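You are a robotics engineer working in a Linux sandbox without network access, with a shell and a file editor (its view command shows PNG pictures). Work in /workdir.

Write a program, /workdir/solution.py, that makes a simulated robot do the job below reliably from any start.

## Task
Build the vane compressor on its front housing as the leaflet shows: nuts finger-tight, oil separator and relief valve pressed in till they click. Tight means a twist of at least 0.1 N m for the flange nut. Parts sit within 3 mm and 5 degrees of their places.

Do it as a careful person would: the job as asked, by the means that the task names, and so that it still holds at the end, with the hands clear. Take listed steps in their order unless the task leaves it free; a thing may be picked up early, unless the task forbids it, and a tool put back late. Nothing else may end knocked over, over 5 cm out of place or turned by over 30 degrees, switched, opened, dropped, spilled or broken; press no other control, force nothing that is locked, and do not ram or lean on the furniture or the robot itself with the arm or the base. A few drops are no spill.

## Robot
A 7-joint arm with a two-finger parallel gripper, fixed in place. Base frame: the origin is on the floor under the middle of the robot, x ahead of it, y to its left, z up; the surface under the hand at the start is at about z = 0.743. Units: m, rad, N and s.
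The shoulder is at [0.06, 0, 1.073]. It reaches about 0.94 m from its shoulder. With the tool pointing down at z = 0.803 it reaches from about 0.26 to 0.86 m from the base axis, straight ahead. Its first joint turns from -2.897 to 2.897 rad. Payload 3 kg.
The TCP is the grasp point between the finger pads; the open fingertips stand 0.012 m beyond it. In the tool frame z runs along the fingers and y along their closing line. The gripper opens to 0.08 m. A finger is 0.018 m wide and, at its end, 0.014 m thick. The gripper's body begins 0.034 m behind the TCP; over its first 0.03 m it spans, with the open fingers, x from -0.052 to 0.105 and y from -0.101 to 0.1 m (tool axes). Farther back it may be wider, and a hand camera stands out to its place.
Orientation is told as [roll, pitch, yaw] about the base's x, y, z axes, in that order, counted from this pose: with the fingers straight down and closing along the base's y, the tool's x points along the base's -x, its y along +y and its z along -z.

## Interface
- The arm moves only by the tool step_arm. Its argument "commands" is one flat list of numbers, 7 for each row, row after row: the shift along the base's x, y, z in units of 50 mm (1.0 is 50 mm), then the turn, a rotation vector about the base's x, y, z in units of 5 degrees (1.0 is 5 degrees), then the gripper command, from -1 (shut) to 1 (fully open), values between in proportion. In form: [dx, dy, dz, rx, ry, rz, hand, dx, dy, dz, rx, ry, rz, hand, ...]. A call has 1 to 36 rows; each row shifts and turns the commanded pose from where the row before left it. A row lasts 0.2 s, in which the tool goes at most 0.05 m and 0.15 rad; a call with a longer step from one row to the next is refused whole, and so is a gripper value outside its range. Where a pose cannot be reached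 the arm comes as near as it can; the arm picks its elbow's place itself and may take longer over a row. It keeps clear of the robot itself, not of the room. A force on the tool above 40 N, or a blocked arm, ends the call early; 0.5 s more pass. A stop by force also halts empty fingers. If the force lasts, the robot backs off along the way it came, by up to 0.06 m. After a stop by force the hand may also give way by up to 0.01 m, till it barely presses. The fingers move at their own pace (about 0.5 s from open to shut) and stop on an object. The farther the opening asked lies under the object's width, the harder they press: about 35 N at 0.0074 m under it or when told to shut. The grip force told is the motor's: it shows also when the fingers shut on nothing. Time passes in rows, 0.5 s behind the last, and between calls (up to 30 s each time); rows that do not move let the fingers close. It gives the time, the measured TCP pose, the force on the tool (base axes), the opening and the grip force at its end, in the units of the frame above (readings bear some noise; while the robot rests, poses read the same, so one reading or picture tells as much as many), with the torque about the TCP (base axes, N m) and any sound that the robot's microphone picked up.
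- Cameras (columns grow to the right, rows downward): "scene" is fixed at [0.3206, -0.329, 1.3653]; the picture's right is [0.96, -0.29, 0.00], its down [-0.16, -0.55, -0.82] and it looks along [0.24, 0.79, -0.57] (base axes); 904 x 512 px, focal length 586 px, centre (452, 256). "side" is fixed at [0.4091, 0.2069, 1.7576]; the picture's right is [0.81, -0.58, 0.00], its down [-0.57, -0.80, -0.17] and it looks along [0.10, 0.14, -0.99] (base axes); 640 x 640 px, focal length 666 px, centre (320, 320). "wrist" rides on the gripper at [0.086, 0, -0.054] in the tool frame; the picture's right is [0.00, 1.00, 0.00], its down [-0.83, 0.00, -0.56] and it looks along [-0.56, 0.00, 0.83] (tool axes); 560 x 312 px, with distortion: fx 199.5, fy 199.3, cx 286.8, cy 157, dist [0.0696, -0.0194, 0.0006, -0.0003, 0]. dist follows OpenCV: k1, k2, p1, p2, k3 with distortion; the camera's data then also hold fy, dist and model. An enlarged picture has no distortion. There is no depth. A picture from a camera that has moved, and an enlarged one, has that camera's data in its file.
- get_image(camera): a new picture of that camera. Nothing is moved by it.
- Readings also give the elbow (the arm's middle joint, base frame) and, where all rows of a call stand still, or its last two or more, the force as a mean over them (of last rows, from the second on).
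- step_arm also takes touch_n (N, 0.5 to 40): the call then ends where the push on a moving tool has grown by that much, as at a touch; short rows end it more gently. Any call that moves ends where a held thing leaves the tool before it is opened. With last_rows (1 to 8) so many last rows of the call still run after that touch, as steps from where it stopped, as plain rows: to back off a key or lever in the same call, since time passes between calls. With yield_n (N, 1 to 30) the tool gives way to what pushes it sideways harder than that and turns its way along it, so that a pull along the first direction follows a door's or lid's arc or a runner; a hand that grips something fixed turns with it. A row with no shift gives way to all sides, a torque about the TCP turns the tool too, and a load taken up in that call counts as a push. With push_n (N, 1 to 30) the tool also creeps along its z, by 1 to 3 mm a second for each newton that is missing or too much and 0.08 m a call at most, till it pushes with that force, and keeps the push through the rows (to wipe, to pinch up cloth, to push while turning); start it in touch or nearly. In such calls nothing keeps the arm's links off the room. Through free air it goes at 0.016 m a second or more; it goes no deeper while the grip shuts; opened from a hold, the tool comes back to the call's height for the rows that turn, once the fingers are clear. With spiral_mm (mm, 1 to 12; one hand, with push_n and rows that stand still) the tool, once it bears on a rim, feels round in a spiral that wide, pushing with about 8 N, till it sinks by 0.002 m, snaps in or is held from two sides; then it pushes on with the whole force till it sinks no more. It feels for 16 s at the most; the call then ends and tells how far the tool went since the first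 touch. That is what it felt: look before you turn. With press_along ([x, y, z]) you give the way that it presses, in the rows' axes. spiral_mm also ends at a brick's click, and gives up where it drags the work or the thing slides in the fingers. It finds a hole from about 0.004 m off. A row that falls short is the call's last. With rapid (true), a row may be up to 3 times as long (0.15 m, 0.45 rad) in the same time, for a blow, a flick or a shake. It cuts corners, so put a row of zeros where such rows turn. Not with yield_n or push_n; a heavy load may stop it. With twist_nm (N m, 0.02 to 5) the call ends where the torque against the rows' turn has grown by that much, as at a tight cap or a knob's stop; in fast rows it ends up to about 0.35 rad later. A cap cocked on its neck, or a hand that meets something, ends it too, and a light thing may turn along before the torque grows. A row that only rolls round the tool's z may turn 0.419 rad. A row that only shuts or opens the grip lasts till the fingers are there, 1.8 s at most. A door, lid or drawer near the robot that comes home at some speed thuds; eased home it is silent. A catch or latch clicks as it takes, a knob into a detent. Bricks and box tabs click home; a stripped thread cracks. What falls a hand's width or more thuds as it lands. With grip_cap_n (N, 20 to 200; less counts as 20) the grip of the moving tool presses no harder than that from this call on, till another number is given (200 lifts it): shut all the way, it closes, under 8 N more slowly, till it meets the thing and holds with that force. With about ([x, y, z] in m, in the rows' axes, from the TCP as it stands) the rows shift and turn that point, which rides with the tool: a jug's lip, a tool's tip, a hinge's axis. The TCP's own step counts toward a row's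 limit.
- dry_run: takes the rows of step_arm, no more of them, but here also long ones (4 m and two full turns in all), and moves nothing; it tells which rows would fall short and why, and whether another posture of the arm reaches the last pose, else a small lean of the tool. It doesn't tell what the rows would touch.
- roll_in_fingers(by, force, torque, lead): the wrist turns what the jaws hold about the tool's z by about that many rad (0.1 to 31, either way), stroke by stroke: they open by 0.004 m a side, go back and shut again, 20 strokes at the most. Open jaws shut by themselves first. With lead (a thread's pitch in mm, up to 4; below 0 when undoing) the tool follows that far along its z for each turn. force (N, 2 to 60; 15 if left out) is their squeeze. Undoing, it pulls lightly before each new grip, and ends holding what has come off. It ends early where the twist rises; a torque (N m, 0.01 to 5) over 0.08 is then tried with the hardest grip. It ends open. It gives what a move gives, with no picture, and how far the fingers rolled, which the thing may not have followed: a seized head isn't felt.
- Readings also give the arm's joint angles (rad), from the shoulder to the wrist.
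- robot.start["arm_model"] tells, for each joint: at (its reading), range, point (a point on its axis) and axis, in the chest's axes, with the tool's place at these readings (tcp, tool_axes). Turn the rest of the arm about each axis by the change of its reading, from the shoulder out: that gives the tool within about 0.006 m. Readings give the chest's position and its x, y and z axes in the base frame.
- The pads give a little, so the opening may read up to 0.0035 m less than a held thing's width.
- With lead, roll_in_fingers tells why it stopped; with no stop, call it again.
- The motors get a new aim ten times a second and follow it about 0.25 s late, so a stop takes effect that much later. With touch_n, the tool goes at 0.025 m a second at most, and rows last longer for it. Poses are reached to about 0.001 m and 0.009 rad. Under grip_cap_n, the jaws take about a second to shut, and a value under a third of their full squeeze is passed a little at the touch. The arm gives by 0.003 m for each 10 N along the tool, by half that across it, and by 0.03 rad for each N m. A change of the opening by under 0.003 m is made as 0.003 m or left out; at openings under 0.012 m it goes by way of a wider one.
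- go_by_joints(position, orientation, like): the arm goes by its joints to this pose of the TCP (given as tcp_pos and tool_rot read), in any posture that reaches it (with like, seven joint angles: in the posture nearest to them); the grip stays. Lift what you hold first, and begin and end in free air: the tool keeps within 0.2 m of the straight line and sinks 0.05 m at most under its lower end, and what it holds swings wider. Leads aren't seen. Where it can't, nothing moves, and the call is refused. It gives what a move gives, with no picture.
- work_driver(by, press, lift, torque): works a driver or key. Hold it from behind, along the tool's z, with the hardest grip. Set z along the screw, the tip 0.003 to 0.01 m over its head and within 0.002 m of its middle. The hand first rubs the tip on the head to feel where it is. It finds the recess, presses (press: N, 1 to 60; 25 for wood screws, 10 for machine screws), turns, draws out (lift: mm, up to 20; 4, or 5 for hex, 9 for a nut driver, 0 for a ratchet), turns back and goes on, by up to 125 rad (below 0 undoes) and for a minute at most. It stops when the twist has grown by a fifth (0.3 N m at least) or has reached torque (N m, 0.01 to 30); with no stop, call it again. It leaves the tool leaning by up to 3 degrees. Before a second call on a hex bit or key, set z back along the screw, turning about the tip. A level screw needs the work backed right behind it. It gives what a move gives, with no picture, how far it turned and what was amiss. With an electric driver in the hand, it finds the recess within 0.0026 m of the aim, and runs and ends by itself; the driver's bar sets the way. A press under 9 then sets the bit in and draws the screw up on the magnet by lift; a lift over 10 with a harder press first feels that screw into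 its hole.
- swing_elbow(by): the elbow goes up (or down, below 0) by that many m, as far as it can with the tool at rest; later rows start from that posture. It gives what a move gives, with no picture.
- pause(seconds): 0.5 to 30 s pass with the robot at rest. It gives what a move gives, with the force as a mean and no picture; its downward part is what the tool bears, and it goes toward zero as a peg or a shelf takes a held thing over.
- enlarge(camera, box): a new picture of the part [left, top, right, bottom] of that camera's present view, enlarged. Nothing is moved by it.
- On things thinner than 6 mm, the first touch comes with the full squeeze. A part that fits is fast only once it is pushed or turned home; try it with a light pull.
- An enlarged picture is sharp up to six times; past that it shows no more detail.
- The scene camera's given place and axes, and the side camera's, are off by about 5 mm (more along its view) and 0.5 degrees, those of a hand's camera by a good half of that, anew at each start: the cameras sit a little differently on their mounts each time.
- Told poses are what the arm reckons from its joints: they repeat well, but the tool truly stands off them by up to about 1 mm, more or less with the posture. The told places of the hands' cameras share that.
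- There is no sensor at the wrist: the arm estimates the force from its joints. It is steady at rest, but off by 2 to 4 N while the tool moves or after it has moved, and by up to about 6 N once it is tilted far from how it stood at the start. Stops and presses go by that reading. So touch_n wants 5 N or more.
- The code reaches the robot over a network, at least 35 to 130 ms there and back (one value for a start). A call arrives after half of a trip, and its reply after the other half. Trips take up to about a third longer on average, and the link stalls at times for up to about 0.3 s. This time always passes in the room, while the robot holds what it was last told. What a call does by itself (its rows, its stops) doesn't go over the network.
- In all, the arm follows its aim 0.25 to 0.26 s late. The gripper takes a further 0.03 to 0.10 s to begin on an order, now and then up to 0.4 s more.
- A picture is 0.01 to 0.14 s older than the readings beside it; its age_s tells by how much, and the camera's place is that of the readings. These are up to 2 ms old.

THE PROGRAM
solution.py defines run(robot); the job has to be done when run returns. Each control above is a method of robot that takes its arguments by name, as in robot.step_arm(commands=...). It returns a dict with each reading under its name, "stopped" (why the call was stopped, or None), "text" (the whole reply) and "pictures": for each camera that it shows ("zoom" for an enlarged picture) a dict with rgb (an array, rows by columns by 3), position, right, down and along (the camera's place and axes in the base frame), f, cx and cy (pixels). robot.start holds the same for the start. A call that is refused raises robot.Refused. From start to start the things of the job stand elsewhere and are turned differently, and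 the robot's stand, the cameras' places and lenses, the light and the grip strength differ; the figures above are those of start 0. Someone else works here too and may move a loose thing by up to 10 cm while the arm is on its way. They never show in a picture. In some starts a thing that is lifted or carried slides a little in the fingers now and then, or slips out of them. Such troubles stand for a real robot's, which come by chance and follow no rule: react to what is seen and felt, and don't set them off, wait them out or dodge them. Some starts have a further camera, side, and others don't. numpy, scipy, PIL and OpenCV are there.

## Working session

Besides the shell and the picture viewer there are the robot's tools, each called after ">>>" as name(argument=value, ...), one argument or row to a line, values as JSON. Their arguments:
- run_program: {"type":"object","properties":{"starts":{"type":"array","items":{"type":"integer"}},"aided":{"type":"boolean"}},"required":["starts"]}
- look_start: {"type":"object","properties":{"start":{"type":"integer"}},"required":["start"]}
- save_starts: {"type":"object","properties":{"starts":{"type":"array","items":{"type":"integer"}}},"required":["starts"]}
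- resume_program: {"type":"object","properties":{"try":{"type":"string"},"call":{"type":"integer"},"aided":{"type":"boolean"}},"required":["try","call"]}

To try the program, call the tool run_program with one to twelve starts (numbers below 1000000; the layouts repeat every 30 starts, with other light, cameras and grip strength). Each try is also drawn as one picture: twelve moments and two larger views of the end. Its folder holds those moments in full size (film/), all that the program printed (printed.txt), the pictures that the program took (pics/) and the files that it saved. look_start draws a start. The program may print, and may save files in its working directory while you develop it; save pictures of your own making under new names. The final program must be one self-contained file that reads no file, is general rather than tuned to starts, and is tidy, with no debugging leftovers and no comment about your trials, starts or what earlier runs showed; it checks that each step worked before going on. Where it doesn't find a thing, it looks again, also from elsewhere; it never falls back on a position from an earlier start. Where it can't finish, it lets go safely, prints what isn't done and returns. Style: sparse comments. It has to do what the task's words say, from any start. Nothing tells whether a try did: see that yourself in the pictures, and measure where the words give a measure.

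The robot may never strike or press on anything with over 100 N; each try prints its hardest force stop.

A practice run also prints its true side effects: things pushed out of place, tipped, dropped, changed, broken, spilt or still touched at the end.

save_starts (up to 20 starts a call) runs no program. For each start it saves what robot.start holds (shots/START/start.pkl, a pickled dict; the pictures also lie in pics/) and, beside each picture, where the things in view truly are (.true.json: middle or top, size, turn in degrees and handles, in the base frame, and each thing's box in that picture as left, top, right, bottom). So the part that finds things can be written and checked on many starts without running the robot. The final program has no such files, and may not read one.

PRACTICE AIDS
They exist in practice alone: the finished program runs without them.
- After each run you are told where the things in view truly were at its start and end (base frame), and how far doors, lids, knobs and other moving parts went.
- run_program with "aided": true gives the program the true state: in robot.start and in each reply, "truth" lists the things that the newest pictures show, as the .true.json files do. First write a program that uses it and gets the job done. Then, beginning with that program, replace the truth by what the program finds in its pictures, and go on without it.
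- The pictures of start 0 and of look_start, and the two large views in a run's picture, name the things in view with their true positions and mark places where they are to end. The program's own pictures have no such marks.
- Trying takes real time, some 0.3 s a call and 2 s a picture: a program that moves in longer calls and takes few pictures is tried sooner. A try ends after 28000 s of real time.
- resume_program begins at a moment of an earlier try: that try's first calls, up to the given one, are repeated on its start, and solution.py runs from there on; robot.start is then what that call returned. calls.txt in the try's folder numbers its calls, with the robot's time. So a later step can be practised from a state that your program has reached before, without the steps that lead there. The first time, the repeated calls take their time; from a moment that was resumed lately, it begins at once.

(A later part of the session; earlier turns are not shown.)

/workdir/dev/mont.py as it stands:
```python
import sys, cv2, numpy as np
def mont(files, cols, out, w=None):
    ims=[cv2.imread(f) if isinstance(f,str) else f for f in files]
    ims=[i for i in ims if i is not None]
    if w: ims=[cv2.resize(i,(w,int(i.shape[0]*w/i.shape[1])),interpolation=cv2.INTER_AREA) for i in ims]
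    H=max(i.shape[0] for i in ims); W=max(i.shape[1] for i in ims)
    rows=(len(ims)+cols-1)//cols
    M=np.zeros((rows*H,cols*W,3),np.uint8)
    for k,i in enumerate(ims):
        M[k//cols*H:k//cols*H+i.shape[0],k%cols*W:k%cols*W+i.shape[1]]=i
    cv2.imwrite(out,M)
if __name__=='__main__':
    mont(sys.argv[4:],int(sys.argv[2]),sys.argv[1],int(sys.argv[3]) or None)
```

```bash
cd /workdir && cat src/e_bench.py src/f_survey.py
```

```text
# ---------------------------------------------------------------- bench

AMPLE = 10.0


class Thing:
    def __init__(self, shape, pose, loose=True):
        self.shape, self.pose, self.loose = shape, pose, loose
        self.setbacks = 0

    @property
    def centre(self):
        return apply(self.pose, self.shape.middle)


def nearest_twin(shape, pose, like):
    """The pose that looks the same and is turned least from another."""
    pose = min((pose @ twin for twin in shape.twins()), key=lambda p: -np.trace(p[:3, :3].T @ like[:3, :3]))
    return pose if shape.fold else pose @ spin(between(pose, like) @ pose[:3, 2])


def spacing(a, pose_a, b, pose_b, limit=AMPLE):
    if norm(apply(pose_a, a.middle) - apply(pose_b, b.middle)) > a.radius + b.radius + limit:
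        return limit
    relative = inv(pose_b) @ pose_a
    return a.nearest(apply(inv(relative), b.feelers), b.nearest(apply(relative, a.feelers), limit))


class Bench:
    """What is known to stand where."""

    def __init__(self):
        self.table = 743.0
        self.things = []
        self.clutter = np.zeros((0, 3))

    def add(self, shape, pose, loose=True):
        self.things.append(Thing(shape, pose, loose))
        self.explain_clutter(self.things[-1])
        return self.things[-1]

    def explain_clutter(self, thing):
        feet = apply(inv(thing.pose), self.clutter * [1, 1, 0] + EZ * (self.table + 5))
        self.clutter = self.clutter[thing.shape.distance(feet) > 28]

    def loose(self, shape):
        return [t for t in self.things if t.shape is shape and t.loose]

    def others(self, *skip):
        return [(t.shape, t.pose) for t in self.things if t not in skip]

    def room(self, shape, pose, skip=(), limit=AMPLE):
        room = min(shape.lowest(pose) - self.table, limit)
        for other, where in self.others(*skip):
            if room > 0:
                room = spacing(shape, pose, other, where, room)
        return room

    def clutter_room(self, tool, gap):
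        bodies = [(HAND, tool)] + fingers(tool, gap)
        return min(shape.nearest(apply(inv(pose), self.clutter), 30) for shape, pose in bodies)

    def hand_room(self, tool, gap, skip=()):
        """Least free space round the hand; its body has to keep more than its fingers."""
        room = self.room(HAND, tool, skip, 1.5 * AMPLE) / 1.5
        for shape, pose in fingers(tool, gap):
            if room > 0:
                room = self.room(shape, pose, skip, room)
        if room > 0 and tool[2, 2] > -0.97:
            room = self.room(FOREARM, forearm(tool), skip, room + 10) - 10
        return room

    def routes(self, start, goal, gap, held=None, grasp=None):
        """Free paths over everything on the table, as the poses of the way up and those of the rest."""
        def lowest(tool):
            bodies = [(HAND, tool)] + fingers(tool, gap) + ([(held.shape, tool @ inv(grasp))] if held else [])
            return min(shape.lowest(pose) for shape, pose in bodies)

        def room(tool):
            space = self.hand_room(tool, gap, [held])
            return self.room(held.shape, tool @ inv(grasp), [held], space) if held else space

        far = norm(goal[:2, 3] - start[:2, 3]) > 60
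        hang = max(p[2, 3] - lowest(p) for p in [start] + glide(start, goal, 200, 0.3))
        base = max(start[2, 3], goal[2, 3], self.table + hang + 135 if far else 0)
        need = min(AMPLE, room(goal), max(room(start), 3)) - 1.5
        most = max(1, strain(start), strain(goal)) + 0.1
        step = 30 if held else 45
        for rise, pull in [(0, 0), (25, 0), (50, 0), (25, 70), (90, 0), (70, 140), (150, 70)]:
            corners = [placed(p, [*p[:2, 3], base + rise]) for p in (start, goal)]
            if pull:
                corners[1:1] = [shift(*polar(-pull, heading(p[:3, 3]))) @ p for p in corners]
            legs = [(a, b) for a, b in zip([start] + corners, corners + [goal]) if not np.allclose(a, b, atol=1e-3)]
            checked = [p for a, b in legs if a is not start for p in glide(a, b, 22, 0.2, False)]
            if all(strain(p) < most and room(p) > need for p in checked):
                yield ([p for a, b in legs if a is start for p in glide(a, b, step)],
                       [p for a, b in legs if a is not start for p in glide(a, b, step)] + [goal])

    def viewpoints(self, point, distance, yaw, skip=()):
        """Tool poses that show a point to the wrist camera, those near a wanted yaw first."""
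        outward = -polar(1, heading(point - SHOULDER) + np.pi / 2)
        target = apply(WRIST_CAMERA, distance * unit(np.array([0, -0.25, 1])))
        options = []
        for swerve, lean, back in itertools.product(np.arange(-6, 6) * 30 * DEG, (0, 0.15, 0.3, 0.5), (0, 40, 90)):
            tool = tool_pose(point, yaw + swerve, outward * lean) @ shift(*-target - back * EZ)
            if strain(tool) < 0.9:
                options.append((abs(swerve) + 2 * lean + back / 60, tool))
        for _, tool in sorted(options, key=lambda o: o[0]):
            if (self.hand_room(tool, 80) > 9 and self.clutter_room(tool, 80) > 20
                    and self.in_sight(point, tool, skip)):
                yield tool

    def in_sight(self, point, tool, skip=()):
        eye = apply(tool, WRIST_CAMERA[:3, 3])
        spot = (point + 12 * unit(eye - point))[None]
        return not any(shape.hides(apply(inv(pose), spot), apply(inv(pose), eye))[0] for shape, pose in self.others(*skip))


# ---------------------------------------------------------------- survey

SCATTERED = {PLATE: 1, CYLINDER: 1, ROTOR: 1, BEARING: 2, NUT: 4, SLEEVE: 2}
RACKED = {VANE: [(-57, 26 * k, 5) for k in range(-2, 3)], VALVE: [(-7, -44, 10)], SEPARATOR: [(55, -43.5, 10)]}
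SWEEP = [(x, y) for k, x in enumerate((-300, -110, 80, 270, 450)) for y in (-240, -80, 70)[::1 if k % 2 else -1]]
CLUTTER_HEIGHT = 105
ON_SIDE, ON_HEAD = turn(EY * 90 * DEG), turn(EY * np.pi)
# Ways in which a part can lie, each with the number of headings that look alike.
FALLEN = {
    BEARING: [(ON_SIDE, 2)],
    SLEEVE: [(ON_SIDE, 2)],
    VANE: [(turn(EX * 90 * DEG), 2), (ON_SIDE, 2)],
    NUT: [(turn(EY * 97 * DEG) @ spin(30 * DEG), 1), (ON_HEAD, 6)],
    VALVE: [(ON_SIDE @ spin(30 * DEG), 1), (ON_HEAD, 6)],
    SEPARATOR: [(ON_SIDE, 1), (ON_HEAD, 0)],
    ROTOR: [(ON_SIDE @ spin(k * 24 * DEG), 1) for k in range(3)]}


def resting_stances(shape, height):
    return [stance for pose, fold in [(np.eye(4), shape.fold)] + FALLEN.get(shape, [])
            for stance in headings(shape, shift(z=height - shape.lowest(pose)) @ pose, fold)]


class Survey:
    """Finds things with the cameras and enters them in the bench."""

    def __init__(self, arm, bench):
        self.arm, self.bench = arm, bench
        self.housing = self.tray = None
        self.views = []

    def on_table(self, x, y):
        return apply(self.housing.pose, [x, y, -FACE_HEIGHT])

    def stand_over(self, point, distance, swerve=0.0, skip=()):
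        yaw = heading(self.housing.pose[:3, 1]) + swerve
        for tool in itertools.islice(self.bench.viewpoints(point, distance, yaw, skip), 4):
            try:
                self.arm.travel(tool, 80)
                return True
            except Setback:
                continue
        return False

    def watch(self, point, radius, skip=(), distance=150):
        """Pictures of a point from ever other sides, beginning where the arm is if that shows it well."""
        sides = []
        for swerve in (None, 0, 1.6, -1.6, 3.1):
            if swerve is not None:
                side = heading(self.housing.pose[:3, 1]) + swerve
                if any(abs(wrap(side - s)) < 0.8 for s in sides) or not self.stand_over(point, distance, swerve, skip):
                    continue
            camera = self.arm.pose @ WRIST_CAMERA
            ray = point - camera[:3, 3]
            if swerve is not None or (0.6 < norm(ray) / distance < 1.4 and unit(ray)[2] < -0.6
                                      and unit(ray) @ camera[:3, 2] > 0.88 and self.bench.in_sight(point, self.arm.pose, skip)):
                sides.append(heading(-self.arm.pose[:3, 0]))
                yield self.arm.look(point, radius)

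    def overviews(self):
        """Pictures of the fixed cameras, the later ones with the arm out of their way."""
        pictures = self.arm.robot.start['pictures']
        for rise in (0, 60, 60):
            if rise:
                self.arm.move(shift(z=rise) @ spin(0.4) @ self.arm.aim)
            for name in ('scene', 'side'):
                if name in pictures:
                    picture = self.arm.robot.get_image(camera=name)['pictures'][name] if rise else pictures[name]
                    yield View(picture, Camera(picture))

    def take_stock(self):
        for scene in self.overviews():
            stances = upright(HOUSING, self.bench.table + FACE_HEIGHT)
            score, seen = best_of(detect(HOUSING, scene, stances, SHOULDER, 900, LEVEL))
            note('housing', round(score, 2), seen is not None and desc(seen))  #DBG
            if score > 0.4 and self.calibrate(seen):
                break
        else:
            raise Setback('the front housing is not in sight')
        scene.told = shift(*self.housing.pose[:3, 3] - seen[:3, 3]) @ scene.told
        refine(HOUSING, self.housing.pose, [scene], FIXED, spread=3, camera=scene.camera)
        candidates, close, sure = [], [], []
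        for point, view in self.sweep(0):
            close.append(view)
            self.views += [view, self.arm.look(point, 900)]
            for shape in [s for s in SCATTERED if s not in sure]:
                found = detect(shape, view, upright(shape, self.bench.table), point, 150)
                candidates += [(shape, pose) for score, pose in found if score > 0.35]
                if SCATTERED[shape] == 1 and best_of(found)[0] > 0.72:
                    sure.append(shape)
        self.bench.things = [self.housing]
        self.enter_fixtures(scene)
        self.enter_parts(candidates, close)
        self.enter_clutter()

    def calibrate(self, pose):
        """Measures the housing from all round and by touch, and with it the wrist camera's mount."""
        arm, bench = self.arm, self.bench
        bench.things = []
        self.housing = bench.add(HOUSING, pose, False)
        bench.add(LEAFLET, pose @ shift(0, 140, -FACE_HEIGHT), False)
        bench.table = pose[2, 3] - FACE_HEIGHT
        views = []
        for swerve, lean, distance in [(0, (0, 0), 200), (-95, (0, 0), 150), (-45, (0, -0.35), 150), (0, (0.4, 0), 160),
                                       (45, (0, 0.35), 150), (175, (0, 0), 150), (100, (0, 0), 150), (20, (0, 0), 320)]:
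            target = apply(WRIST_CAMERA, distance * unit(np.array([0, -0.1, 1])))
            middle = apply(pose, 20 * EZ)
            for outward in (0, 0.1, 0.2, 0.3, 0.45):
                tool = tool_pose(middle, heading(pose[:3, 1]) + swerve * DEG, pose[:3, :2] @ np.add(lean, [outward, 0]))
                tool = tool @ shift(*-target)
                while min(s.lowest(p) for s, p in fingers(tool, 80) + [(HAND, tool)]) < bench.table + 135:
                    tool = tool @ shift(*-5 * unit(target - WRIST_CAMERA[:3, 3]))
                if strain(tool) < 0.9 and bench.hand_room(tool, 80) > 9:
                    try:
                        arm.travel(tool, 80)
                    except Setback:
                        continue
                    views.append(arm.look(middle, 70))
                    break
            if len(views) == 1:
                stances = [shift(z=pose[2, 3] + z) @ spin(heading(pose[:3, 0]) + a + half)
                           for z, a, half in lattice(np.arange(-10, 11, 5), [-0.05, 0, 0.05], [0, np.pi])]
                score, pose = best_of(detect(HOUSING, views[0], stances, pose[:3, 3], 45, LEVEL))
                note('housing close', round(score, 2))  #DBG
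                if score < 0.4:
                    return False
                self.housing.pose, bench.table = pose, pose[2, 3] - FACE_HEIGHT
        for spread in (4, 2, 1):
            pose = refine(HOUSING, pose, views, LEVEL, spread=spread, camera=arm.camera)
        note('calibrated', desc(pose), arm.camera.mount[:3, 3], between(np.eye(4), arm.camera.mount) * 100, np.array([match(HOUSING, pose, [v]) for v in views]))  #DBG
        if match(HOUSING, pose, views) < 0.45:
            return False
        self.housing.pose = pose
        arm.travel(tool_pose(apply(pose, (FINGERTIP + 30) * EZ), heading(pose[:3, 1])), 0)
        views.append(arm.look(apply(pose, 10 * EZ), 60))
        arm.nudge(-24 * EZ)
        if arm.nudge(-12 * EZ, 1.2, touch_n=6):
            pose = placed(pose, [*pose[:2, 3], arm.pose[2, 3] - FINGERTIP])
        for spread in (2, 1, 0.6):
            pose = refine(HOUSING, pose, views, spread=spread, camera=arm.camera)
        note('touched', desc(pose), arm.camera.mount[:3, 3], between(np.eye(4), arm.camera.mount) * 100, np.array([match(HOUSING, pose, [v]) for v in views]))  #DBG
        note('   per view', np.array([(refine(HOUSING, pose, [v], LEVEL, spread=.7) - pose)[:3, 3] for v in views]).ravel().round(1))  #DBG
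        self.housing.pose, bench.table = pose, pose[2, 3] - FACE_HEIGHT
        return True

    def sweep(self, swerve, offset=(0, 0)):
        for spot in SWEEP:
            point = self.on_table(*np.add(spot, offset))
            if self.stand_over(point, 290, swerve, self.bench.things):
                yield point, self.arm.look(point, 110)

    def enter_fixtures(self, scene):
        housing, table = self.housing.pose, self.bench.table
        facing = [shift(z=table) @ spin(heading(housing[:3, 0]) + a * DEG) for a in range(-12, 13, 2)]
        self.enter_fixture(LEAFLET, scene, facing, self.on_table(0, 230), 250, lattice(np.arange(-200, 201, 10), [12], [0]))
        footprint = lattice(*[np.arange(-65, 66, 13)] * 2, [0])
        self.tray = self.enter_fixture(TRAY, scene, upright(TRAY, table), housing[:3, 3], 450, footprint)
        for shape, places in RACKED.items():
            for place in places:
                self.bench.add(shape, self.tray.pose @ shift(*place))

    def enter_fixture(self, shape, scene, stances, around, reach, footprint):
        screens, scored = self.bench.others(), []
        for view in [scene] + self.views[1::2]:
            for _, pose in detect(shape, view, stances, around, reach, keep=6)[:3]:
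                for spread in (10, 3):
                    pose = refine(shape, pose, self.views, screens=screens, spread=spread)
                covered = 1 - bare_share(apply(pose, footprint), self.views).mean()
                scored.append((match(shape, pose, self.views, screens) * covered ** 2, pose))
            score, pose = best_of(scored)
            note(shape.name, [round(float(s), 2) for s, _ in scored], pose is not None and desc(inv(self.housing.pose) @ pose))  #DBG
            if score > 0.35:
                return self.bench.add(shape, pose, False)
        raise Setback(f'the {shape.name} is not in sight')

    def is_free(self, shape, pose):
        middle = apply(pose, shape.middle)
        return (self.bench.room(shape, shift(z=3) @ pose) > -0.7
                and all(norm(t.centre - middle) > 10 for t in self.bench.things))

    def enter_parts(self, candidates, views):
        """Enters the best-confirmed of the (shape, pose) candidates, large parts first."""
        for large in (True, False):
            scored, screens = [], self.bench.others()
            for shape, pose in candidates:
                if (shape.size > 60) == large and self.is_free(shape, pose):
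                    showing = [v for v in views if v.shows(v.project(apply(pose, shape.middle)), 10)]
                    fits = [(refine(shape, pose, [v], screens=screens), [v], screens) for v in showing]
                    sight = np.array([evidence(shape, *fit)[2] for fit in fits])
                    score = sight @ [match(shape, *fit) for fit in fits] / max(sight.sum(), 0.6)
                    scored.append((score, shape, refine(shape, pose, showing, screens=screens)))
            for score, shape, pose in sorted(scored, key=lambda c: -c[0]):
                if score > 0.3 and self.is_free(shape, pose): note('   ', shape.name, round(score, 2), desc(inv(self.housing.pose) @ pose), len(self.bench.loose(shape)) < SCATTERED[shape])  #DBG
                if score > 0.4 and len(self.bench.loose(shape)) < SCATTERED[shape] and self.is_free(shape, pose):
                    self.bench.add(shape, pose)

    def enter_clutter(self):
        """Takes whatever else covers the table for as tall as a bottle."""
        ground = apply(self.housing.pose, lattice(np.arange(-500, 560, 7), np.arange(-400, 180, 7), [6 - FACE_HEIGHT]))
        feet = ground[bare_share(ground, self.views) < 0.3]
        feet = feet[bare_share(feet, self.views, self.bench.others()) < 0.3]
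        self.bench.clutter = (feet[:, None] + np.linspace(0, CLUTTER_HEIGHT - 6, 6)[:, None] * EZ).reshape(-1, 3)
        for thing in self.bench.things:
            self.bench.explain_clutter(thing)

    def supports(self):
        """Tops on which a fallen part can lie, as (height, middle, radius)."""
        housing = self.housing.pose[:3, 3]
        fitted = [t.shape for t in self.bench.things if not t.loose]
        deck = housing[2] + 40 * (CYLINDER in fitted) + 14 * (PLATE in fitted)
        return [(self.bench.table, housing, 2000), (self.bench.table + TRAY_TOP, self.tray.centre, 125),
                (self.bench.table + 10, housing, 95), (deck, housing, 52)]

    def suspects(self, shape, view, point, reach):
        screens, found = self.bench.others(), []
        for height, middle, radius in self.supports():
            if norm((middle - point)[:2]) < radius + reach:
                area = (point, reach) if reach < radius else (middle, radius)
                found += detect(shape, view, resting_stances(shape, height), *area, screens=screens, keep=10)
        for place in RACKED.get(shape, []):
            pose = refine(shape, self.tray.pose @ shift(*place), [view], screens=screens)
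            found.append((match(shape, pose, [view], screens), pose))
        return sorted((c for c in found if c[0] > 0.33 and self.is_free(shape, shift(z=2) @ c[1])
                       and self.bench.room(shape, c[1]) < 4 and evidence(shape, c[1], [view], screens)[2] > 0.4),
                      key=lambda c: -c[0])

    def confirm(self, shape, pose):
        """Looks closely at a suspected part from two sides; its pose, or None."""
        screens, views = self.bench.others(), []
        suspect = self.bench.add(shape, pose)
        for view in itertools.islice(self.watch(suspect.centre, shape.radius + 12, [suspect], 130 + shape.size), 2):
            views.append(view)
            fits = [refine(shape, pose, views, slack, screens=screens, spread=spread)
                    for slack in (RESTING, LOOSE) for spread in (1, 3)]
            score, pose = best_of((match(shape, p, views, screens) - 0.04 * (k > 1), p) for k, p in enumerate(fits))
            note('  confirm', shape.name, np.array([match(shape, p, views, screens) for p in fits]), desc(inv(self.housing.pose) @ pose)); show(view, [(shape, pose)], screens, f'confirm {score:.2f}')  #DBG
            if score < 0.3:
                break
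        self.bench.things.remove(suspect)
        return pose if views and score > 0.43 and self.is_free(shape, pose) else None

    def search(self, shape, looks, reach):
        refuted = []
        for point, view in looks:
            suspects = self.suspects(shape, view, point, reach)
            note('  suspects', [(round(float(s), 2), desc(inv(self.housing.pose) @ p)) for s, p in suspects[:4]]); show(view, [(shape, p) for _, p in suspects[:3]], (), 'search')  #DBG
            for score, pose in suspects[:2]:
                middle = apply(pose, shape.middle)
                if all(norm(middle - spot) > 15 or score > earlier + 0.08 for earlier, spot in refuted):
                    pose = self.confirm(shape, pose)
                    if pose is not None:
                        return self.bench.add(shape, pose)
                    refuted.append((score, middle))
        return None

    def search_near(self, shape, point):
        point = np.array([*point[:2], self.bench.table])
        looks = ((point, view) for view in itertools.islice(self.watch(point, 120, self.bench.things, 270), 3))
        return self.search(shape, looks, 150)

    def search_everywhere(self, shape):
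        return self.search(shape, itertools.chain(self.sweep(0), self.sweep(1.6, (-95, -70)), self.sweep(-1.2, (-95, 60))), 160)
```

```bash
cd /workdir && cat src/g_plan.py src/h_job.py
```

```text
# ---------------------------------------------------------------- grasps

PAD_HALF = 8.8
MOST_LEAN = 48 * DEG
STEEP = (0, 10, 20, 30, 45)
ANY_PITCH = STEEP + (55, 65, 90, 135, 155, 180)
Grasp = namedtuple('Grasp', 'cost pose width')
Plan = namedtuple('Plan', 'cost part grasp tool opening seat release')


def pinches(width, span, floors, at=np.eye(4), breadth=0.0, overhangs=(), pitches=ANY_PITCH, cost=0.0):
    """Grasps that close along y on a strip that runs along z.

    floors: how near the pads come to the part's far end; overhangs: how far they reach past the strip's middle.
    """
    strip = lattice(np.linspace(-0.4, 0.4, 3) * breadth, [0], np.arange(*span, 0.5))
    for pitch in sorted({sign * p * DEG for p in pitches for sign in (1, -1)}):
        extent = PAD_HALF * (abs(np.cos(pitch)) + abs(np.sin(pitch)))
        offsets = [0] + [sign * (extent - o) for o in overhangs for sign in (1, -1) if o < extent]
        for offset, floor in itertools.product(offsets, floors):
            height = floor + extent if abs(pitch) < 2 else span[1] - floor - extent
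            pad = shift(offset, 0, height) @ turn(EY * pitch) @ DOWN
            contact = (abs(apply(inv(pad), strip)) < PAD_HALF).all(1).sum() / 6
            if contact > 2:
                weakness = 0.07 * max(12 - contact, 0) + 2 / contact + 0.04 * abs(offset)
                yield Grasp(cost + abs(pitch) + weakness, at @ pad @ shift(z=PAD_HALF - FINGERTIP), width)


@cache
def grasps(shape):
    walls = [(16.8, spin(a) @ shift(y=41.5) @ spin(b)) for a in (np.pi / 2, -np.pi / 2) for b in (0, np.pi)]
    walls += [(22.8, spin(a) @ shift(y=38.5) @ spin(b)) for a in (0, np.pi) for b in (0, np.pi)]
    families = {
        BEARING: [pinches(24, (1, 14.6), (1.5, 4.5), overhangs=(10,))],
        CYLINDER: [pinches(width, (0, 40), (21, 26), at, pitches=STEEP, cost=width / 60) for width, at in walls],
        ROTOR: [pinches(16, (78, 102), (81, 85), spin(k * 14.4 * DEG), pitches=STEEP + (65, 90)) for k in range(5)],
        VANE: [pinches(4, (1, 38.5), (12, 23, 27), breadth=14, overhangs=(6.5,)),
               pinches(16, (1, 38.5), (12, 18), spin(np.pi / 2), 2.2, (1.5,), cost=0.5)],
        SLEEVE: [pinches(13, (1, 38.4), (12, 18, 24), overhangs=(5.3,))],
        PLATE: [pinches(36, (14, 25.5), (15.5,), spin(k * 15 * DEG), pitches=STEEP) for k in range(24)],
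        NUT: [pinches(13, (2.5, 18), (1.5, 7), breadth=7, overhangs=(5.8,)),
              pinches(14.9, (2.5, 18), (1.5, 7), spin(30 * DEG), overhangs=(5.8,), cost=1)],
        VALVE: [pinches(14, (18, 36.5), (12, 21, 28), spin(k * 15 * DEG), overhangs=(5.8,)) for k in range(4)],
        SEPARATOR: [pinches(22, (8, 41.5), (14, 21, 28), overhangs=(9.5,))]}
    return sorted(itertools.chain(*families[shape]), key=lambda g: g.cost)


class Seat:
    """Where a part goes, in its host's frame.

    mouth: the height over the seat at which the part begins to enter; depths: how far it is led in before
    it is let go, the deepest first; guide: the thing by which the camera finds the seat.
    """

    def __init__(self, shape, host, local, mouth, depths, guide=None):
        self.shape, self.host, self.local = shape, host, local
        self.mouth, self.depths, self.guide = mouth, depths, guide or host

    @property
    def pose(self):
        return self.host.pose @ self.local

    def depth(self, pose):
        return self.mouth + (apply(self.pose, self.shape.middle) - apply(pose, self.shape.middle))[2]

    def placements(self, grasp):
        """(cost, pose) pairs in which the part can be let go."""
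        if self.shape is NUT and (tilt(grasp @ DOWN) > 3 * DEG or abs(grasp[0, 3]) + abs(grasp[1, 3]) > 2.5
                                  or np.cos(6 * heading(grasp[:3, 0])) < 0):
            return []
        return [(0.03 * (self.depths[0] - depth), shift(z=self.mouth - depth) @ self.pose @ twin)
                for depth in self.depths for twin in self.shape.twins()]


class Spot:
    """A free place on the table, where a part is set down to be taken anew."""
    depths, guide = (-2,), None

    def __init__(self, shape, point):
        self.shape, self.point = shape, point

    def depth(self, pose):
        return self.point[2] - self.shape.lowest(pose)

    def placements(self, grasp):
        rocks = {BEARING: (0, 12, 24), NUT: (0, 10, 20), VANE: (), VALVE: (), SEPARATOR: ()}.get(self.shape, (0,))
        stances = [(angle * DEG, spin(k * 15 * DEG) @ turn(grasp[:3, 1] * sign * angle * DEG))
                   for angle in rocks for sign in (1, -1) for k in range(24)]
        if self.shape in FALLEN:
            for angle, sign, way in lattice((90, 115) if self.shape is NUT else (90,), (1, -1), (90, 135, 180)):
                lying = turn(grasp[:3, 1] * sign * angle * DEG)
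                stances.append((2 + angle * DEG, spin(heading(self.point) + way * DEG - heading(lying[:3, 2])) @ lying))
        return [(cost, shift(*self.point - apply(s, self.shape.middle) * [1, 1, 0] - EZ * self.shape.lowest(s)) @ s)
                for cost, s in stances]


class Planner:
    def __init__(self, arm, bench):
        self.arm, self.bench = arm, bench

    def crowding(self, tool, gap, part):
        """The cost of what stands close to the hand; infinite if the hand has no room."""
        rooms = []
        for rise, least in ((0, 0.2), (3, 1.2), (9, 1.2), (25, 1.2)):
            rooms.append(self.bench.hand_room(shift(z=rise) @ tool, gap, [part]))
            if rooms[-1] < least:
                return np.inf
        clutter = self.bench.clutter_room(tool, gap)
        return 0.6 * ramp(rooms[1], 3.5, 1.2) + 0.4 * ramp(rooms[2], 9, 2) + 1.5 * ramp(clutter, 25, 5) + 4 * (clutter < 3)

    def easiest(self, options, gaps, part, budget=np.inf):
        """Of (cost, tool) options and (cost, gap) openings the best that the arm can take, as (cost, tool, gap)."""
        ranked, now = [], sum(posture(self.arm.aim)[1:])
        for cost, tool in options:
            if -tool[2, 2] > np.cos(MOST_LEAN) and abs(tool[2, 1]) < 0.55 and strain(tool) < 0.95:
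                lean, azimuth, twist = posture(tool)
                effort = max(strain(tool), strain(shift(z=50) @ tool))
                ranked.append((cost + 0.5 * norm(lean) + 1.2 * effort ** 2 + abs(tool[2, 1])
                               + 0.04 * abs(azimuth + twist - now) + 0.01 * (twist - MID_TWIST) ** 2, tool))
        best = budget, None, None
        for cost, tool in sorted(ranked, key=lambda r: r[0]):
            if cost > best[0] - 0.05 or self.bench.room(HAND, tool, [part]) < 1:
                continue
            for extra, gap in gaps:
                if cost + extra < best[0]:
                    total = cost + extra + self.crowding(tool, gap, part)
                    if total < best[0] and not self.arm.fails_at(tool):
                        best = total, tool, gap
        return best

    def release_pose(self, part, grasp, width, seat, budget=np.inf):
        options = [(cost, pose @ grasp) for cost, pose in seat.placements(grasp)]
        return self.easiest(options, [(0, width + 7), (0.15, width + 3.5)], part, budget)

    def choose(self, part, seat):
        shape, pose, best = part.shape, part.pose, None
        if shape.fold == 0 and tilt(pose) > 0.2:
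            pose = pose @ spin(np.arctan2(pose[2, 1], pose[2, 0]))
        for grasp in grasps(shape):
            if best and grasp.cost > (best.cost + best.grasp.cost) / 2:
                break
            if not any(-(p @ grasp.pose)[2, 2] > np.cos(MOST_LEAN) for _, p in seat.placements(grasp.pose)):
                continue
            gaps = [(0, grasp.width + 14), (0.15, grasp.width + 8), (0.6, grasp.width + 4.5)]
            options = [(0, pose @ twin @ grasp.pose) for twin in shape.twins()]
            budget = (best.cost if best else np.inf) - grasp.cost
            taking, tool, gap = self.easiest(options, gaps, part, budget)
            bodies = [(HAND, grasp.pose)] + fingers(grasp.pose, grasp.width + 2.5)
            if tool is None or any(spacing(*body, shape, np.eye(4)) < 0 for body in bodies):
                continue
            giving, release, _ = self.release_pose(part, grasp.pose, grasp.width, seat, budget - taking)
            if release is not None:
                best = Plan(grasp.cost + taking + giving, part, grasp, tool, gap, seat, release)
        return best

    def plan(self, part, seat):
        """How to take a part so that it can be brought to the seat; None if there is no way."""
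        for _ in range(15):
            plan = self.choose(part, seat)
            if not plan or self.arm.reaches(plan.tool) and self.arm.reaches(plan.release):
                return plan
        return None


# ---------------------------------------------------------------- job

# Each step: part, host, place in the host's frame, mouth, depths and guide (see Seat).
STEPS = (
    [(BEARING, HOUSING, shift(z=-15.5), 15.5, (2.5, 1.7), HOUSING),
     (CYLINDER, HOUSING, shift(), STUD_TOP, (STUD_TOP, 45), HOUSING),
     (ROTOR, HOUSING, shift(z=-38), 40, (40, 30), CYLINDER)]
    + [(VANE, ROTOR, spin(k * 72 * DEG) @ shift(17.3, 8, 38), 39.5, (25, 16, 7), ROTOR) for k in range(5)]
    + [(SLEEVE, CYLINDER, shift(*p), 40, (22, 15, 9), CYLINDER) for p in SLEEVE_HOLES]
    + [(PLATE, HOUSING, shift(z=40), 26, (26, 18), CYLINDER),
       (BEARING, PLATE, shift(z=10), 15.5, (2.5, 1.7), PLATE)]
    + [(NUT, HOUSING, shift(*STUDS[k][:2], 54), STUD_TOP - 54, (2, 0.7), PLATE) for k in (0, 2, 1, 3)]
    + [(VALVE, PLATE, shift(*VALVE_PORT, 6), 8, (8, 4), PLATE),
       (SEPARATOR, PLATE, shift(*SEPARATOR_PORT, 6), 8, (8, 4), PLATE)])
SNAP_FITS = (VALVE, SEPARATOR)
ATTEMPTS = 14
HOVER = 9
PRESS_FORCE = 31
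NUT_TORQUE = 0.25


class Builder:
    def __init__(self, robot):
        self.bench = Bench()
        self.arm = Arm(robot, self.bench)
        self.survey = Survey(self.arm, self.bench)
        self.planner = Planner(self.arm, self.bench)
        self.done = 0
        self.width = 0.0
        self.last_seen = None

    def build(self):
        self.survey.take_stock()
        fitted = {HOUSING: self.survey.housing}
        for shape, host, local, mouth, depths, guide in STEPS:
            note('=====', shape.name, self.done, self.arm.reading['t'])  #DBG
            fitted[shape] = self.install(Seat(shape, fitted[host], local, mouth, depths, fitted[guide]))
            self.done += 1
            after_step(self)  #DBG

    def install(self, seat):
        arm, part, target = self.arm, None, seat
        for _ in range(ATTEMPTS):
            try:
                if not part:
                    target = target if arm.held else self.fetch(seat)
                    part = self.deliver(target, seat)
                if part:
                    self.finish(part, seat)
                    return part
            except Slipped as trouble:
                print(trouble)
                lost, part = arm.held or part, None
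                where = apply(arm.load_pose, lost.shape.middle) if arm.held else lost.centre
                if arm.held and norm((where - seat.pose[:3, 3])[:2]) < 6:
                    part, lost.pose = lost, seat.pose
                else:
                    self.miss(lost, where)
                arm.held = None
            except Setback as trouble:
                print(trouble)
        raise Unfinished(f'the {seat.shape.name} could not be fitted')

    def miss(self, part, where):
        self.bench.things.remove(part)
        self.last_seen = where

    def rests(self, part):
        """Places where a part can be set down to be taken anew."""
        tray, others = self.survey.tray, [t for t in self.bench.things if t is not part]
        if part.shape is VANE:
            for place in RACKED[VANE]:
                if all(norm((t.centre - apply(tray.pose, place))[:2]) > 10 for t in others):
                    yield Seat(VANE, tray, shift(*place), TRAY_TOP - place[2], (11, 7))
        spots = [self.survey.on_table(x, y) for x, y in lattice(np.arange(-250, 301, 25), np.arange(-270, -89, 20))]
        obstacles = cKDTree(np.vstack([self.bench.clutter] + [apply(t.pose, t.shape.feelers) for t in others])[:, :2])

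        def drawback(spot):
            crowded = max(110 - obstacles.query(spot[:2])[0], 0)
            return 0.1 * crowded ** 2 + 2 * abs(norm(spot[:2]) - 520) + 0.3 * norm(spot - part.centre)

        yield Spot(part.shape, min(spots, key=drawback))

    def choose_plan(self, seat):
        """The easiest way to fill a seat: straight from where a part lies, else by way of a rest."""
        parts = sorted(self.bench.loose(seat.shape), key=lambda p: p.setbacks)
        ways = itertools.chain(((0, part, seat) for part in parts),
                               ((3, part, rest) for part in parts for rest in self.rests(part)))
        cheapest, best = np.inf, None
        for detour, part, place in ways:
            extra = detour + part.setbacks
            plan = self.planner.plan(part, place) if extra + 1.7 < cheapest else None
            if plan and plan.cost + extra < cheapest:
                cheapest, best = plan.cost + extra, plan
        if not best:
            self.miss(parts[0], parts[0].centre)
            raise Setback(f'the fingers cannot get at the {seat.shape.name}')
        return best

    def fetch(self, seat):
        """Takes up a part for the seat; returns the place to which this grasp can bring it."""
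        arm, shape = self.arm, seat.shape
        if self.last_seen is not None:
            where, self.last_seen = self.last_seen, None
            self.survey.search_near(shape, where)
        if not self.bench.loose(shape) and not self.survey.search_everywhere(shape):
            raise Unfinished(f'no {shape.name} is in sight')
        plan = self.choose_plan(seat)
        part = plan.part
        part.setbacks += 1
        note('plan', round(plan.cost, 2), type(plan.seat).__name__, plan.seat is seat, 'part', desc(inv(self.survey.housing.pose) @ part.pose), 'grasp', desc(plan.grasp.pose @ DOWN), plan.opening, 'lean', round(tilt(plan.tool @ DOWN) / DEG), 'strain', round(strain(plan.tool), 2))  #DBG
        local = inv(part.pose) @ plan.tool
        top = apply(part.pose, shape.feelers)[:, 2].max()
        arm.travel(shift(z=top + 12 - FINGER.lowest(plan.tool)) @ plan.tool, plan.opening)
        self.recheck(part)
        tool = part.pose @ local
        if norm(between(plan.tool, tool)) > 0.25 or self.planner.crowding(tool, plan.opening, part) == np.inf:
            raise Setback(f'the {shape.name} has moved')
        if arm.follow(glide(arm.aim, placed(tool, [*tool[:2, 3], arm.aim[2, 3]]), 10)) or arm.move(tool, 5, touch_n=9):
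            if arm.pose[2, 3] > tool[2, 3] + 2:
                raise Setback(f'the fingers met something above the {shape.name}')
        else:
            arm.settle(tool, tolerance=0.8, tries=2)
        arm.grip(0)
        note('  gripped', round(arm.gap, 1), arm.reading['grasp_force'], arm.force)  #DBG
        if abs(arm.gap + 1 - plan.grasp.width) > 2:
            arm.grip(plan.opening)
            raise Setback(f'the grip on the {shape.name} failed')
        error = inv(tool) @ arm.pose
        arm.grasp = plan.grasp.pose @ shift(error[0, 3], 0, error[2, 3]) @ turn(EY * error[0, 2])
        arm.held, arm.held_gap, self.width = part, arm.gap, plan.grasp.width
        arm.nudge(20 * EZ, 8)
        return plan.seat

    def recheck(self, part):
        """Measures a part afresh just before it is taken."""
        shape, screens = part.shape, self.bench.others(part)
        view = self.arm.look(part.centre, shape.radius + 8)
        pose = refine(shape, part.pose, [view], screens=screens)
        stances = headings(shape, placed(part.pose, EZ * part.pose[2, 3]), shape.fold if tilt(part.pose) < 0.05 else 1)
        score, pose = best_of([(match(shape, pose, [view], screens) + 0.02, pose)]
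                              + detect(shape, view, stances, part.centre, 10, screens=screens, keep=3))
        pose = nearest_twin(shape, pose, part.pose)
        note('  recheck', round(score, 2), (pose - part.pose)[:3, 3], round(between(part.pose, pose)[2] / DEG, 1)); show(view, [(shape, pose)], screens, f'recheck {score:.2f}')  #DBG
        if score < 0.4:
            self.miss(part, part.centre)
            raise Setback(f'the {shape.name} is no longer where it was')
        part.pose = pose

    def deliver(self, target, seat):
        """Brings the held part to the target, or else to a rest; returns it if it is now on its seat."""
        arm, part = self.arm, self.arm.held
        for place in itertools.chain([target], self.rests(part)):
            for attempt in range(3):
                goal, opening = self.line_up(place)
                if goal is None:
                    break
                if self.lead_in(place, goal, attempt):
                    self.let_go(place is seat, opening)
                    if isinstance(place, Seat) and place is not seat:
                        part.pose = place.pose
                    elif place is not seat and tilt(goal) > 0.05:
                        self.miss(part, part.centre)
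                    return part if place is seat else None
        raise Setback(f'the {part.shape.name} cannot be set down')

    def line_up(self, place):
        """Holds the part over a place and measures both; returns where to let it go and the opening for that."""
        arm, part = self.arm, self.arm.held
        drift, measured = np.zeros(3), False
        for _ in range(4):
            _, tool, opening = self.planner.release_pose(part, arm.grasp, self.width, place)
            if tool is None:
                break
            goal = tool @ inv(arm.grasp)
            over = shift(z=place.depth(goal) + HOVER) @ tool
            if measured and norm(over[:3, 3] - arm.aim[:3, 3]) < 6 and norm(between(over, arm.aim)) < 0.07:
                return shift(*drift) @ goal, opening
            arm.travel(over)
            view = arm.look(apply(arm.load_pose, part.shape.middle) - 15 * EZ, max(part.shape.radius + 15, 45))
            self.measure_grasp(view)
            measured = True
            if place.guide:
                drift = self.drift(place.guide, view, arm.load_pose, part)
            show(view, [(part.shape, arm.load_pose)] + ([(place.guide.shape, shift(*drift) @ place.guide.pose)] if place.guide else []), self.bench.others(part, place.guide), 'hover')  #DBG
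        return None, None

    def measure_grasp(self, view):
        """Finds how the part sits in the fingers: as it was taken or slid down, else also shifted and turned."""
        arm, shape, pose = self.arm, self.arm.held.shape, self.arm.load_pose
        screens = self.bench.others(arm.held)
        frame = spin(heading(arm.pose[:3, 1]) - np.pi / 2)
        large = shape.size > 60
        sliding = np.array([1e-3, 1, 5, 1e-5, 1e-5, 0.2 if large else 1e-5])
        shifting = sliding + [3, 0, 0, 0, 0, 0]
        free = shifting + [0, 0, 0, 0.1 * large, 0.2, 0]

        def fit(starts, slack, spread):
            fits = [refine(shape, p, [view], slack, frame, screens, spread) for p in starts]
            return best_of((match(shape, p, [view], screens), p) for p in fits)

        score, seen = fit([shift(z=-z) @ pose for z in (0, 3.5, 7)], sliding, 1.5)
        for slack in (sliding, shifting, free): s, p = fit([seen], slack, 1); note('  in hand', round(s, 2), (apply(p, shape.middle) - apply(pose, shape.middle)) @ frame[:3, :3], between(pose, p) @ frame[:3, :3] / DEG)  #DBG
        swings = [0] if score > 0.45 else np.arange(-45, 46, 7.5) * DEG
        other, turned = fit([about(apply(arm.pose, 5 * EZ), frame[:3, 1] * a) @ seen for a in swings], free, 1.5)
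        if large or other > score + 0.06:
            score, seen = other, turned
        if score > 0.3:
            arm.grasp = inv(seen) @ arm.pose

    def drift(self, guide, view, pose, part):
        """How far the guide seems shifted in this view, with the part at this pose in front of it."""
        screens = self.bench.others(guide, part) + [(part.shape, pose)]
        seen = refine(guide.shape, guide.pose, [view], screens=screens, spread=1.5)
        if guide.shape is ROTOR and match(ROTOR, seen, [view], screens) < 0.6:
            fits = [refine(ROTOR, guide.pose @ spin(a * DEG), [view], screens=screens) for a in range(-32, 33, 8)]
            seen = best_of((match(ROTOR, p, [view], screens), p) for p in fits)[1]
        drift = seen[:3, 3] - guide.pose[:3, 3]
        note('  drift', guide.shape.name, np.array(evidence(guide.shape, seen, [view], screens)), drift, round(between(guide.pose, seen)[2] / DEG, 1), 'yaw', round(heading(-self.arm.pose[:3, 0]) / DEG))  #DBG
        if norm(drift) > 3.5 or match(guide.shape, seen, [view], screens) < 0.3:
            return np.zeros(3)
        if guide.shape is ROTOR:
            guide.pose = placed(seen, guide.pose[:3, 3])
        return drift

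    def lead_in(self, place, goal, attempt):
        """Lowers the part by feel; True once it is far enough in to be let go."""
        arm, shape = self.arm, self.arm.held.shape
        depth, tool = place.depth(goal), goal @ arm.grasp
        foot = apply(inv(tool), apply(goal, shape.middle) - EZ * shape.middle[2])
        arm.settle(shift(z=depth + 3) @ tool, foot)
        heights = np.r_[np.arange(depth + 2, depth - 6, -1.2), np.arange(depth - 6, 0, -3)]
        arm.follow([shift(z=h) @ tool for h in (*heights[heights > 0], 0, -0.7)], touch_n=8)
        note('  led in', round(place.depth(arm.load_pose), 1), 'of', round(depth, 1), bool(arm.reading['stopped']), arm.force, (apply(arm.pose, foot) - apply(tool, foot))[:2])  #DBG
        enough = place.depths[-1] - 1
        if place.depth(arm.load_pose) < enough and place.guide:
            arm.press(9)
            note('  eased in', round(place.depth(arm.load_pose), 1))  #DBG
        if place.depth(arm.load_pose) < enough and attempt and place.guide:
            arm.feel_in()
            note('  felt in', round(place.depth(arm.load_pose), 1), (apply(arm.pose, foot) - apply(tool, foot)) @ tool[:3, :3])  #DBG
        return place.depth(arm.load_pose) > enough

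    def let_go(self, seated, opening):
        arm, part = self.arm, self.arm.held
        arm.heard = ''
        if seated and part.shape in SNAP_FITS:
            arm.press(PRESS_FORCE)
        part.pose, arm.held = arm.load_pose, None
        if seated and part.shape is NUT:
            self.tighten()
        else:
            arm.grip(opening)
        arm.nudge(30 * EZ, 10)

    def tighten(self):
        for _ in range(4):
            text = self.arm.roll(by=25, lead=0.2, force=20, torque=NUT_TORQUE)
            note(self.arm.pose[2, 3] - self.survey.housing.pose[2, 3] - 54 - FINGERTIP)  #DBG
            if 'tight' in text or 'twist' in text:
                return True
        return False

    def finish(self, part, seat):
        """Sees the part home on its seat, pressing it where it stands proud."""
        fast = part.shape is not BEARING and (part.shape not in SNAP_FITS or 'click' in self.arm.heard)
        for _ in range(3):
            height = self.gauge(part, seat)
            if fast and height < 1.6:
                part.loose = False
                return
            self.press_home(part)
            fast = True
        raise Setback(f'the {part.shape.name} does not go home')

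    def gauge(self, part, seat):
        """How far the part stands over its seat."""
        shape, screens = part.shape, self.bench.others(part)
        top = apply(seat.pose, EZ * shape.high[2])
        for view in itertools.islice(self.survey.watch(top, max(shape.radius, 45), [part]), 3):
            drift = self.drift(seat.guide, view, seat.pose, part)
            home = shift(*drift) @ seat.pose
            starts = [home @ spin(a) for a in np.arange(0, 1.2, 0.2)] if shape.fold > 2 else [home]
            fits = [refine(shape, p, [view], screens=screens, spread=1) for p in starts]
            score, pose = best_of((match(shape, p, [view], screens) * (norm((p - home)[:2, 3]) < 1.6), p) for p in fits)
            note('  gauge', np.array(evidence(shape, pose, [view], screens)), desc(inv(home) @ pose))  #DBG
            rising = np.array([1e-3, 1e-3, 5, 1e-5, 1e-5, 1])
            fits = [refine(shape, shift(z=h) @ placed(pose, home[:3, 3]), [view], rising, screens=screens)
                    for h in np.arange(2.5, seat.mouth + 2, 3)] if score < 0.6 else []
            fits = [refine(shape, p, [view], screens=screens, spread=0.5) for p in fits if p[2, 3] > home[2, 3] + 1.6]
            note('     raised', [(round(float(p[2, 3] - home[2, 3]), 1), round(float(match(shape, p, [view], screens)), 2)) for p in fits])  #DBG
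            score, pose = best_of([(score, pose)] + [(match(shape, p, [view], screens) - 0.05, p) for p in fits])
            show(view, [(shape, pose)], screens, f'gauge {score:.2f} {pose[2, 3] - home[2, 3]:.1f}')  #DBG
            if score > 0.35:
                part.pose = nearest_twin(shape, shift(*-drift) @ pose, seat.pose)
                return pose[2, 3] - home[2, 3]
        raise Slipped(f'the {shape.name} is not on its seat')

    def press_home(self, part):
        arm, shape = self.arm, part.shape
        gap = 16 if shape in (BEARING, PLATE) else 0
        spots = {CYLINDER: [(42, 0), (-42, 0)], VANE: [(3, -4), (-3, 4)]}.get(shape, [(0, 0)])
        yaw = heading(self.survey.housing.pose[:3, 0])
        tools = [(0, tool_pose(apply(part.pose, [*spot, shape.high[2] + FINGERTIP + 1]), yaw + k * 15 * DEG))
                 for spot in spots for k in range(24)]
        tool = self.planner.easiest(tools, [(0, gap)], part)[1]
        if tool is None:
            raise Setback(f'the fingers cannot get at the top of the {shape.name}')
        arm.travel(shift(z=6) @ tool, gap)
        arm.settle(shift(z=2) @ tool, tolerance=0.8, tries=2)
        arm.press(PRESS_FORCE if shape is BEARING or shape in SNAP_FITS else 15)
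        note('  pressed to', round(arm.pose[2, 3] - FINGERTIP - self.survey.housing.pose[2, 3], 1))  #DBG
        arm.nudge(25 * EZ, 10)

    def withdraw(self):
        """Sets down what the hand still holds and takes the hand clear."""
        arm = self.arm
        if arm.held:
            spot = list(self.rests(arm.held))[-1].point
            with suppress(Setback):
                arm.travel(placed(arm.aim, spot + 150 * EZ))
                arm.nudge(-150 * EZ, 4, touch_n=7)
            arm.held = None
            arm.grip(self.width + 10)
        arm.move(placed(arm.aim, [*arm.aim[:2, 3], max(arm.aim[2, 3], self.bench.table + 240)]), 20)
        arm.travel(tool_pose(polar(420, heading(arm.aim[:3, 3])) + EZ * (self.bench.table + 340), heading(arm.aim[:3, 3])), 80)


def run(robot):
    builder = Builder(robot)
    try:
        builder.build()
    except (Setback, Unfinished, robot.Refused) as trouble:
        print(f'Stopped: {trouble}')
    with suppress(Setback, robot.Refused):
        builder.withdraw()
    left = [step[0].name for step in STEPS[builder.done:]]
    print('Not fitted: ' + ', '.join(left) if left else 'The compressor is built.')
```

```bash
cd /workdir; cat dev/build.sh dev/debug.py dev/log.sh dev/show.sh; ls dev runs
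```

```text
#!/bin/bash
# build.sh [final | extra overlay files]
cd /workdir
if [ "$1" = final ]; then cat src/*.py | grep -v '#DBG$' > solution.py; else cat src/*.py dev/debug.py "$@" > solution.py; fi
python3 -m py_compile solution.py && wc -l solution.py


import time as _time, pickle as _pickle, traceback as _tb, os as _os
np.set_printoptions(suppress=True, linewidth=220, precision=2)
_t0 = _time.time(); _shown = [0]; _robot = [None]
def note(*a): print(f'[{_time.time() - _t0:.0f}s #{getattr(_robot[0], "_n", 0)}]', *a, flush=True)
def desc(p): return f"({p[0,3]:.1f},{p[1,3]:.1f},{p[2,3]:.1f}) yaw {heading(p[:,0])/DEG:.1f} tilt {tilt(p)/DEG:.1f}"
def show(v, items, screens=(), text=''):
    im = np.clip(v.rgb[..., ::-1], 0, 255).astype(np.uint8).copy()
    raw = cv2.imencode('.png', np.clip(v.rgb / v.camera.gain + .5, 0, 255).astype(np.uint8))[1]
    for i, (shape, pose) in enumerate(items):
        e, s = v.features(shape, pose, list(screens) + (items[:i] if text == 'hover' else []))
        for u in v.trace(e, pose)[1]: cv2.circle(im, tuple(int(x) for x in np.clip(u * 16, -1e6, 1e6)), 7, [(0,255,0),(255,0,255),(255,255,0),(0,0,255)][i % 4], -1, cv2.LINE_AA, 4)
    _shown[0] += 1
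    label = f'{_shown[0]} {text}'
    cv2.putText(im, label, (4, 18), 0, .6, (0,0,0), 3); cv2.putText(im, label, (4, 18), 0, .6, (0,255,255), 1)
    name = f'v{_shown[0]:03d}_{text.split()[0]}'
    cv2.imwrite(name + '.jpg', im)
    sc = lambda l: [(s.name, p) for s, p in l]
    _pickle.dump(dict(raw=raw, told=v.told, f=v.f, centre=v.centre, mount=v.camera.mount, gain=v.camera.gain, own=sc(v.screens), items=sc(items), screens=sc(screens)), open(name + '.pkl', 'wb'))
    print('        <', name)
def after_step(b):
    if 'truth' not in b.arm.robot.start: return
    H = b.survey.housing.pose
    for t in b.arm.robot.get_image(camera='wrist')['truth']:
        q = apply(inv(H), np.array(t['centre']) * 1e3)
        if np.hypot(*q[:2]) < 60 and t['name'] == STEPS[b.done - 1][0].name: note('  TRUTH', t['name'], q.round(1), round(t['yaw'] - heading(H[:3, 0]) / DEG, 1), t['tilt'], np.array(t['foot_top_z']) * 1e3 - H[2, 3])
_run = run
def run(robot):
    _robot[0] = robot
    try: _run(robot)
    except Exception: print(_tb.format_exc())
    note('END')
    print('\n' * 2500)
#!/bin/bash
# log.sh RUN FROM TO [exclude regex]
cd /workdir; grep -v '^$' runs/$1*/printed.txt | sed -n "/$2/,/$3/p" | grep -Ev "${4:-settled|press |raised}" | sed -E 's/^\[([0-9]+)s #([0-9]+)\] +/\1 #\2 /; s/ +/ /g; s/\[ /[/g; s/-?0\. /0 /g' | sed -z 's/\n < v/ <v/g' | cut -c1-${5:-200}
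#!/bin/bash
# show.sh DIR PATTERN [cols] [width]
cd /workdir; python3 dev/mont.py /tmp/m.png ${3:-4} ${4:-400} $(find runs/$1* -name 'v*.jpg' | grep -E "$2" | sort)
dev:
build.sh
debug.py
g1.py
g2.py
g3.py
g4.py
g5.py
geo.py
lib.py
log.sh
mont.py
show.sh
survey_data.py
t1.py
t10.py
t11.py
t12.py
t2.py
t3.py
t4.py
t5.py
t6.py
t7.py
t8.py
t9.py
x0.py
x1.py
x2.py

runs:
001_start0
003_start0
004_start0
005_start0
006_start0
007_start0
007_start13
007_start4
008_start0
009_start0
010_start0
011_start0
012_start0
013_start0
013_start3
014_start1
014_start10
014_start11
014_start12
014_start2
014_start5
014_start8
014_start9
015_start1
016_start1
```

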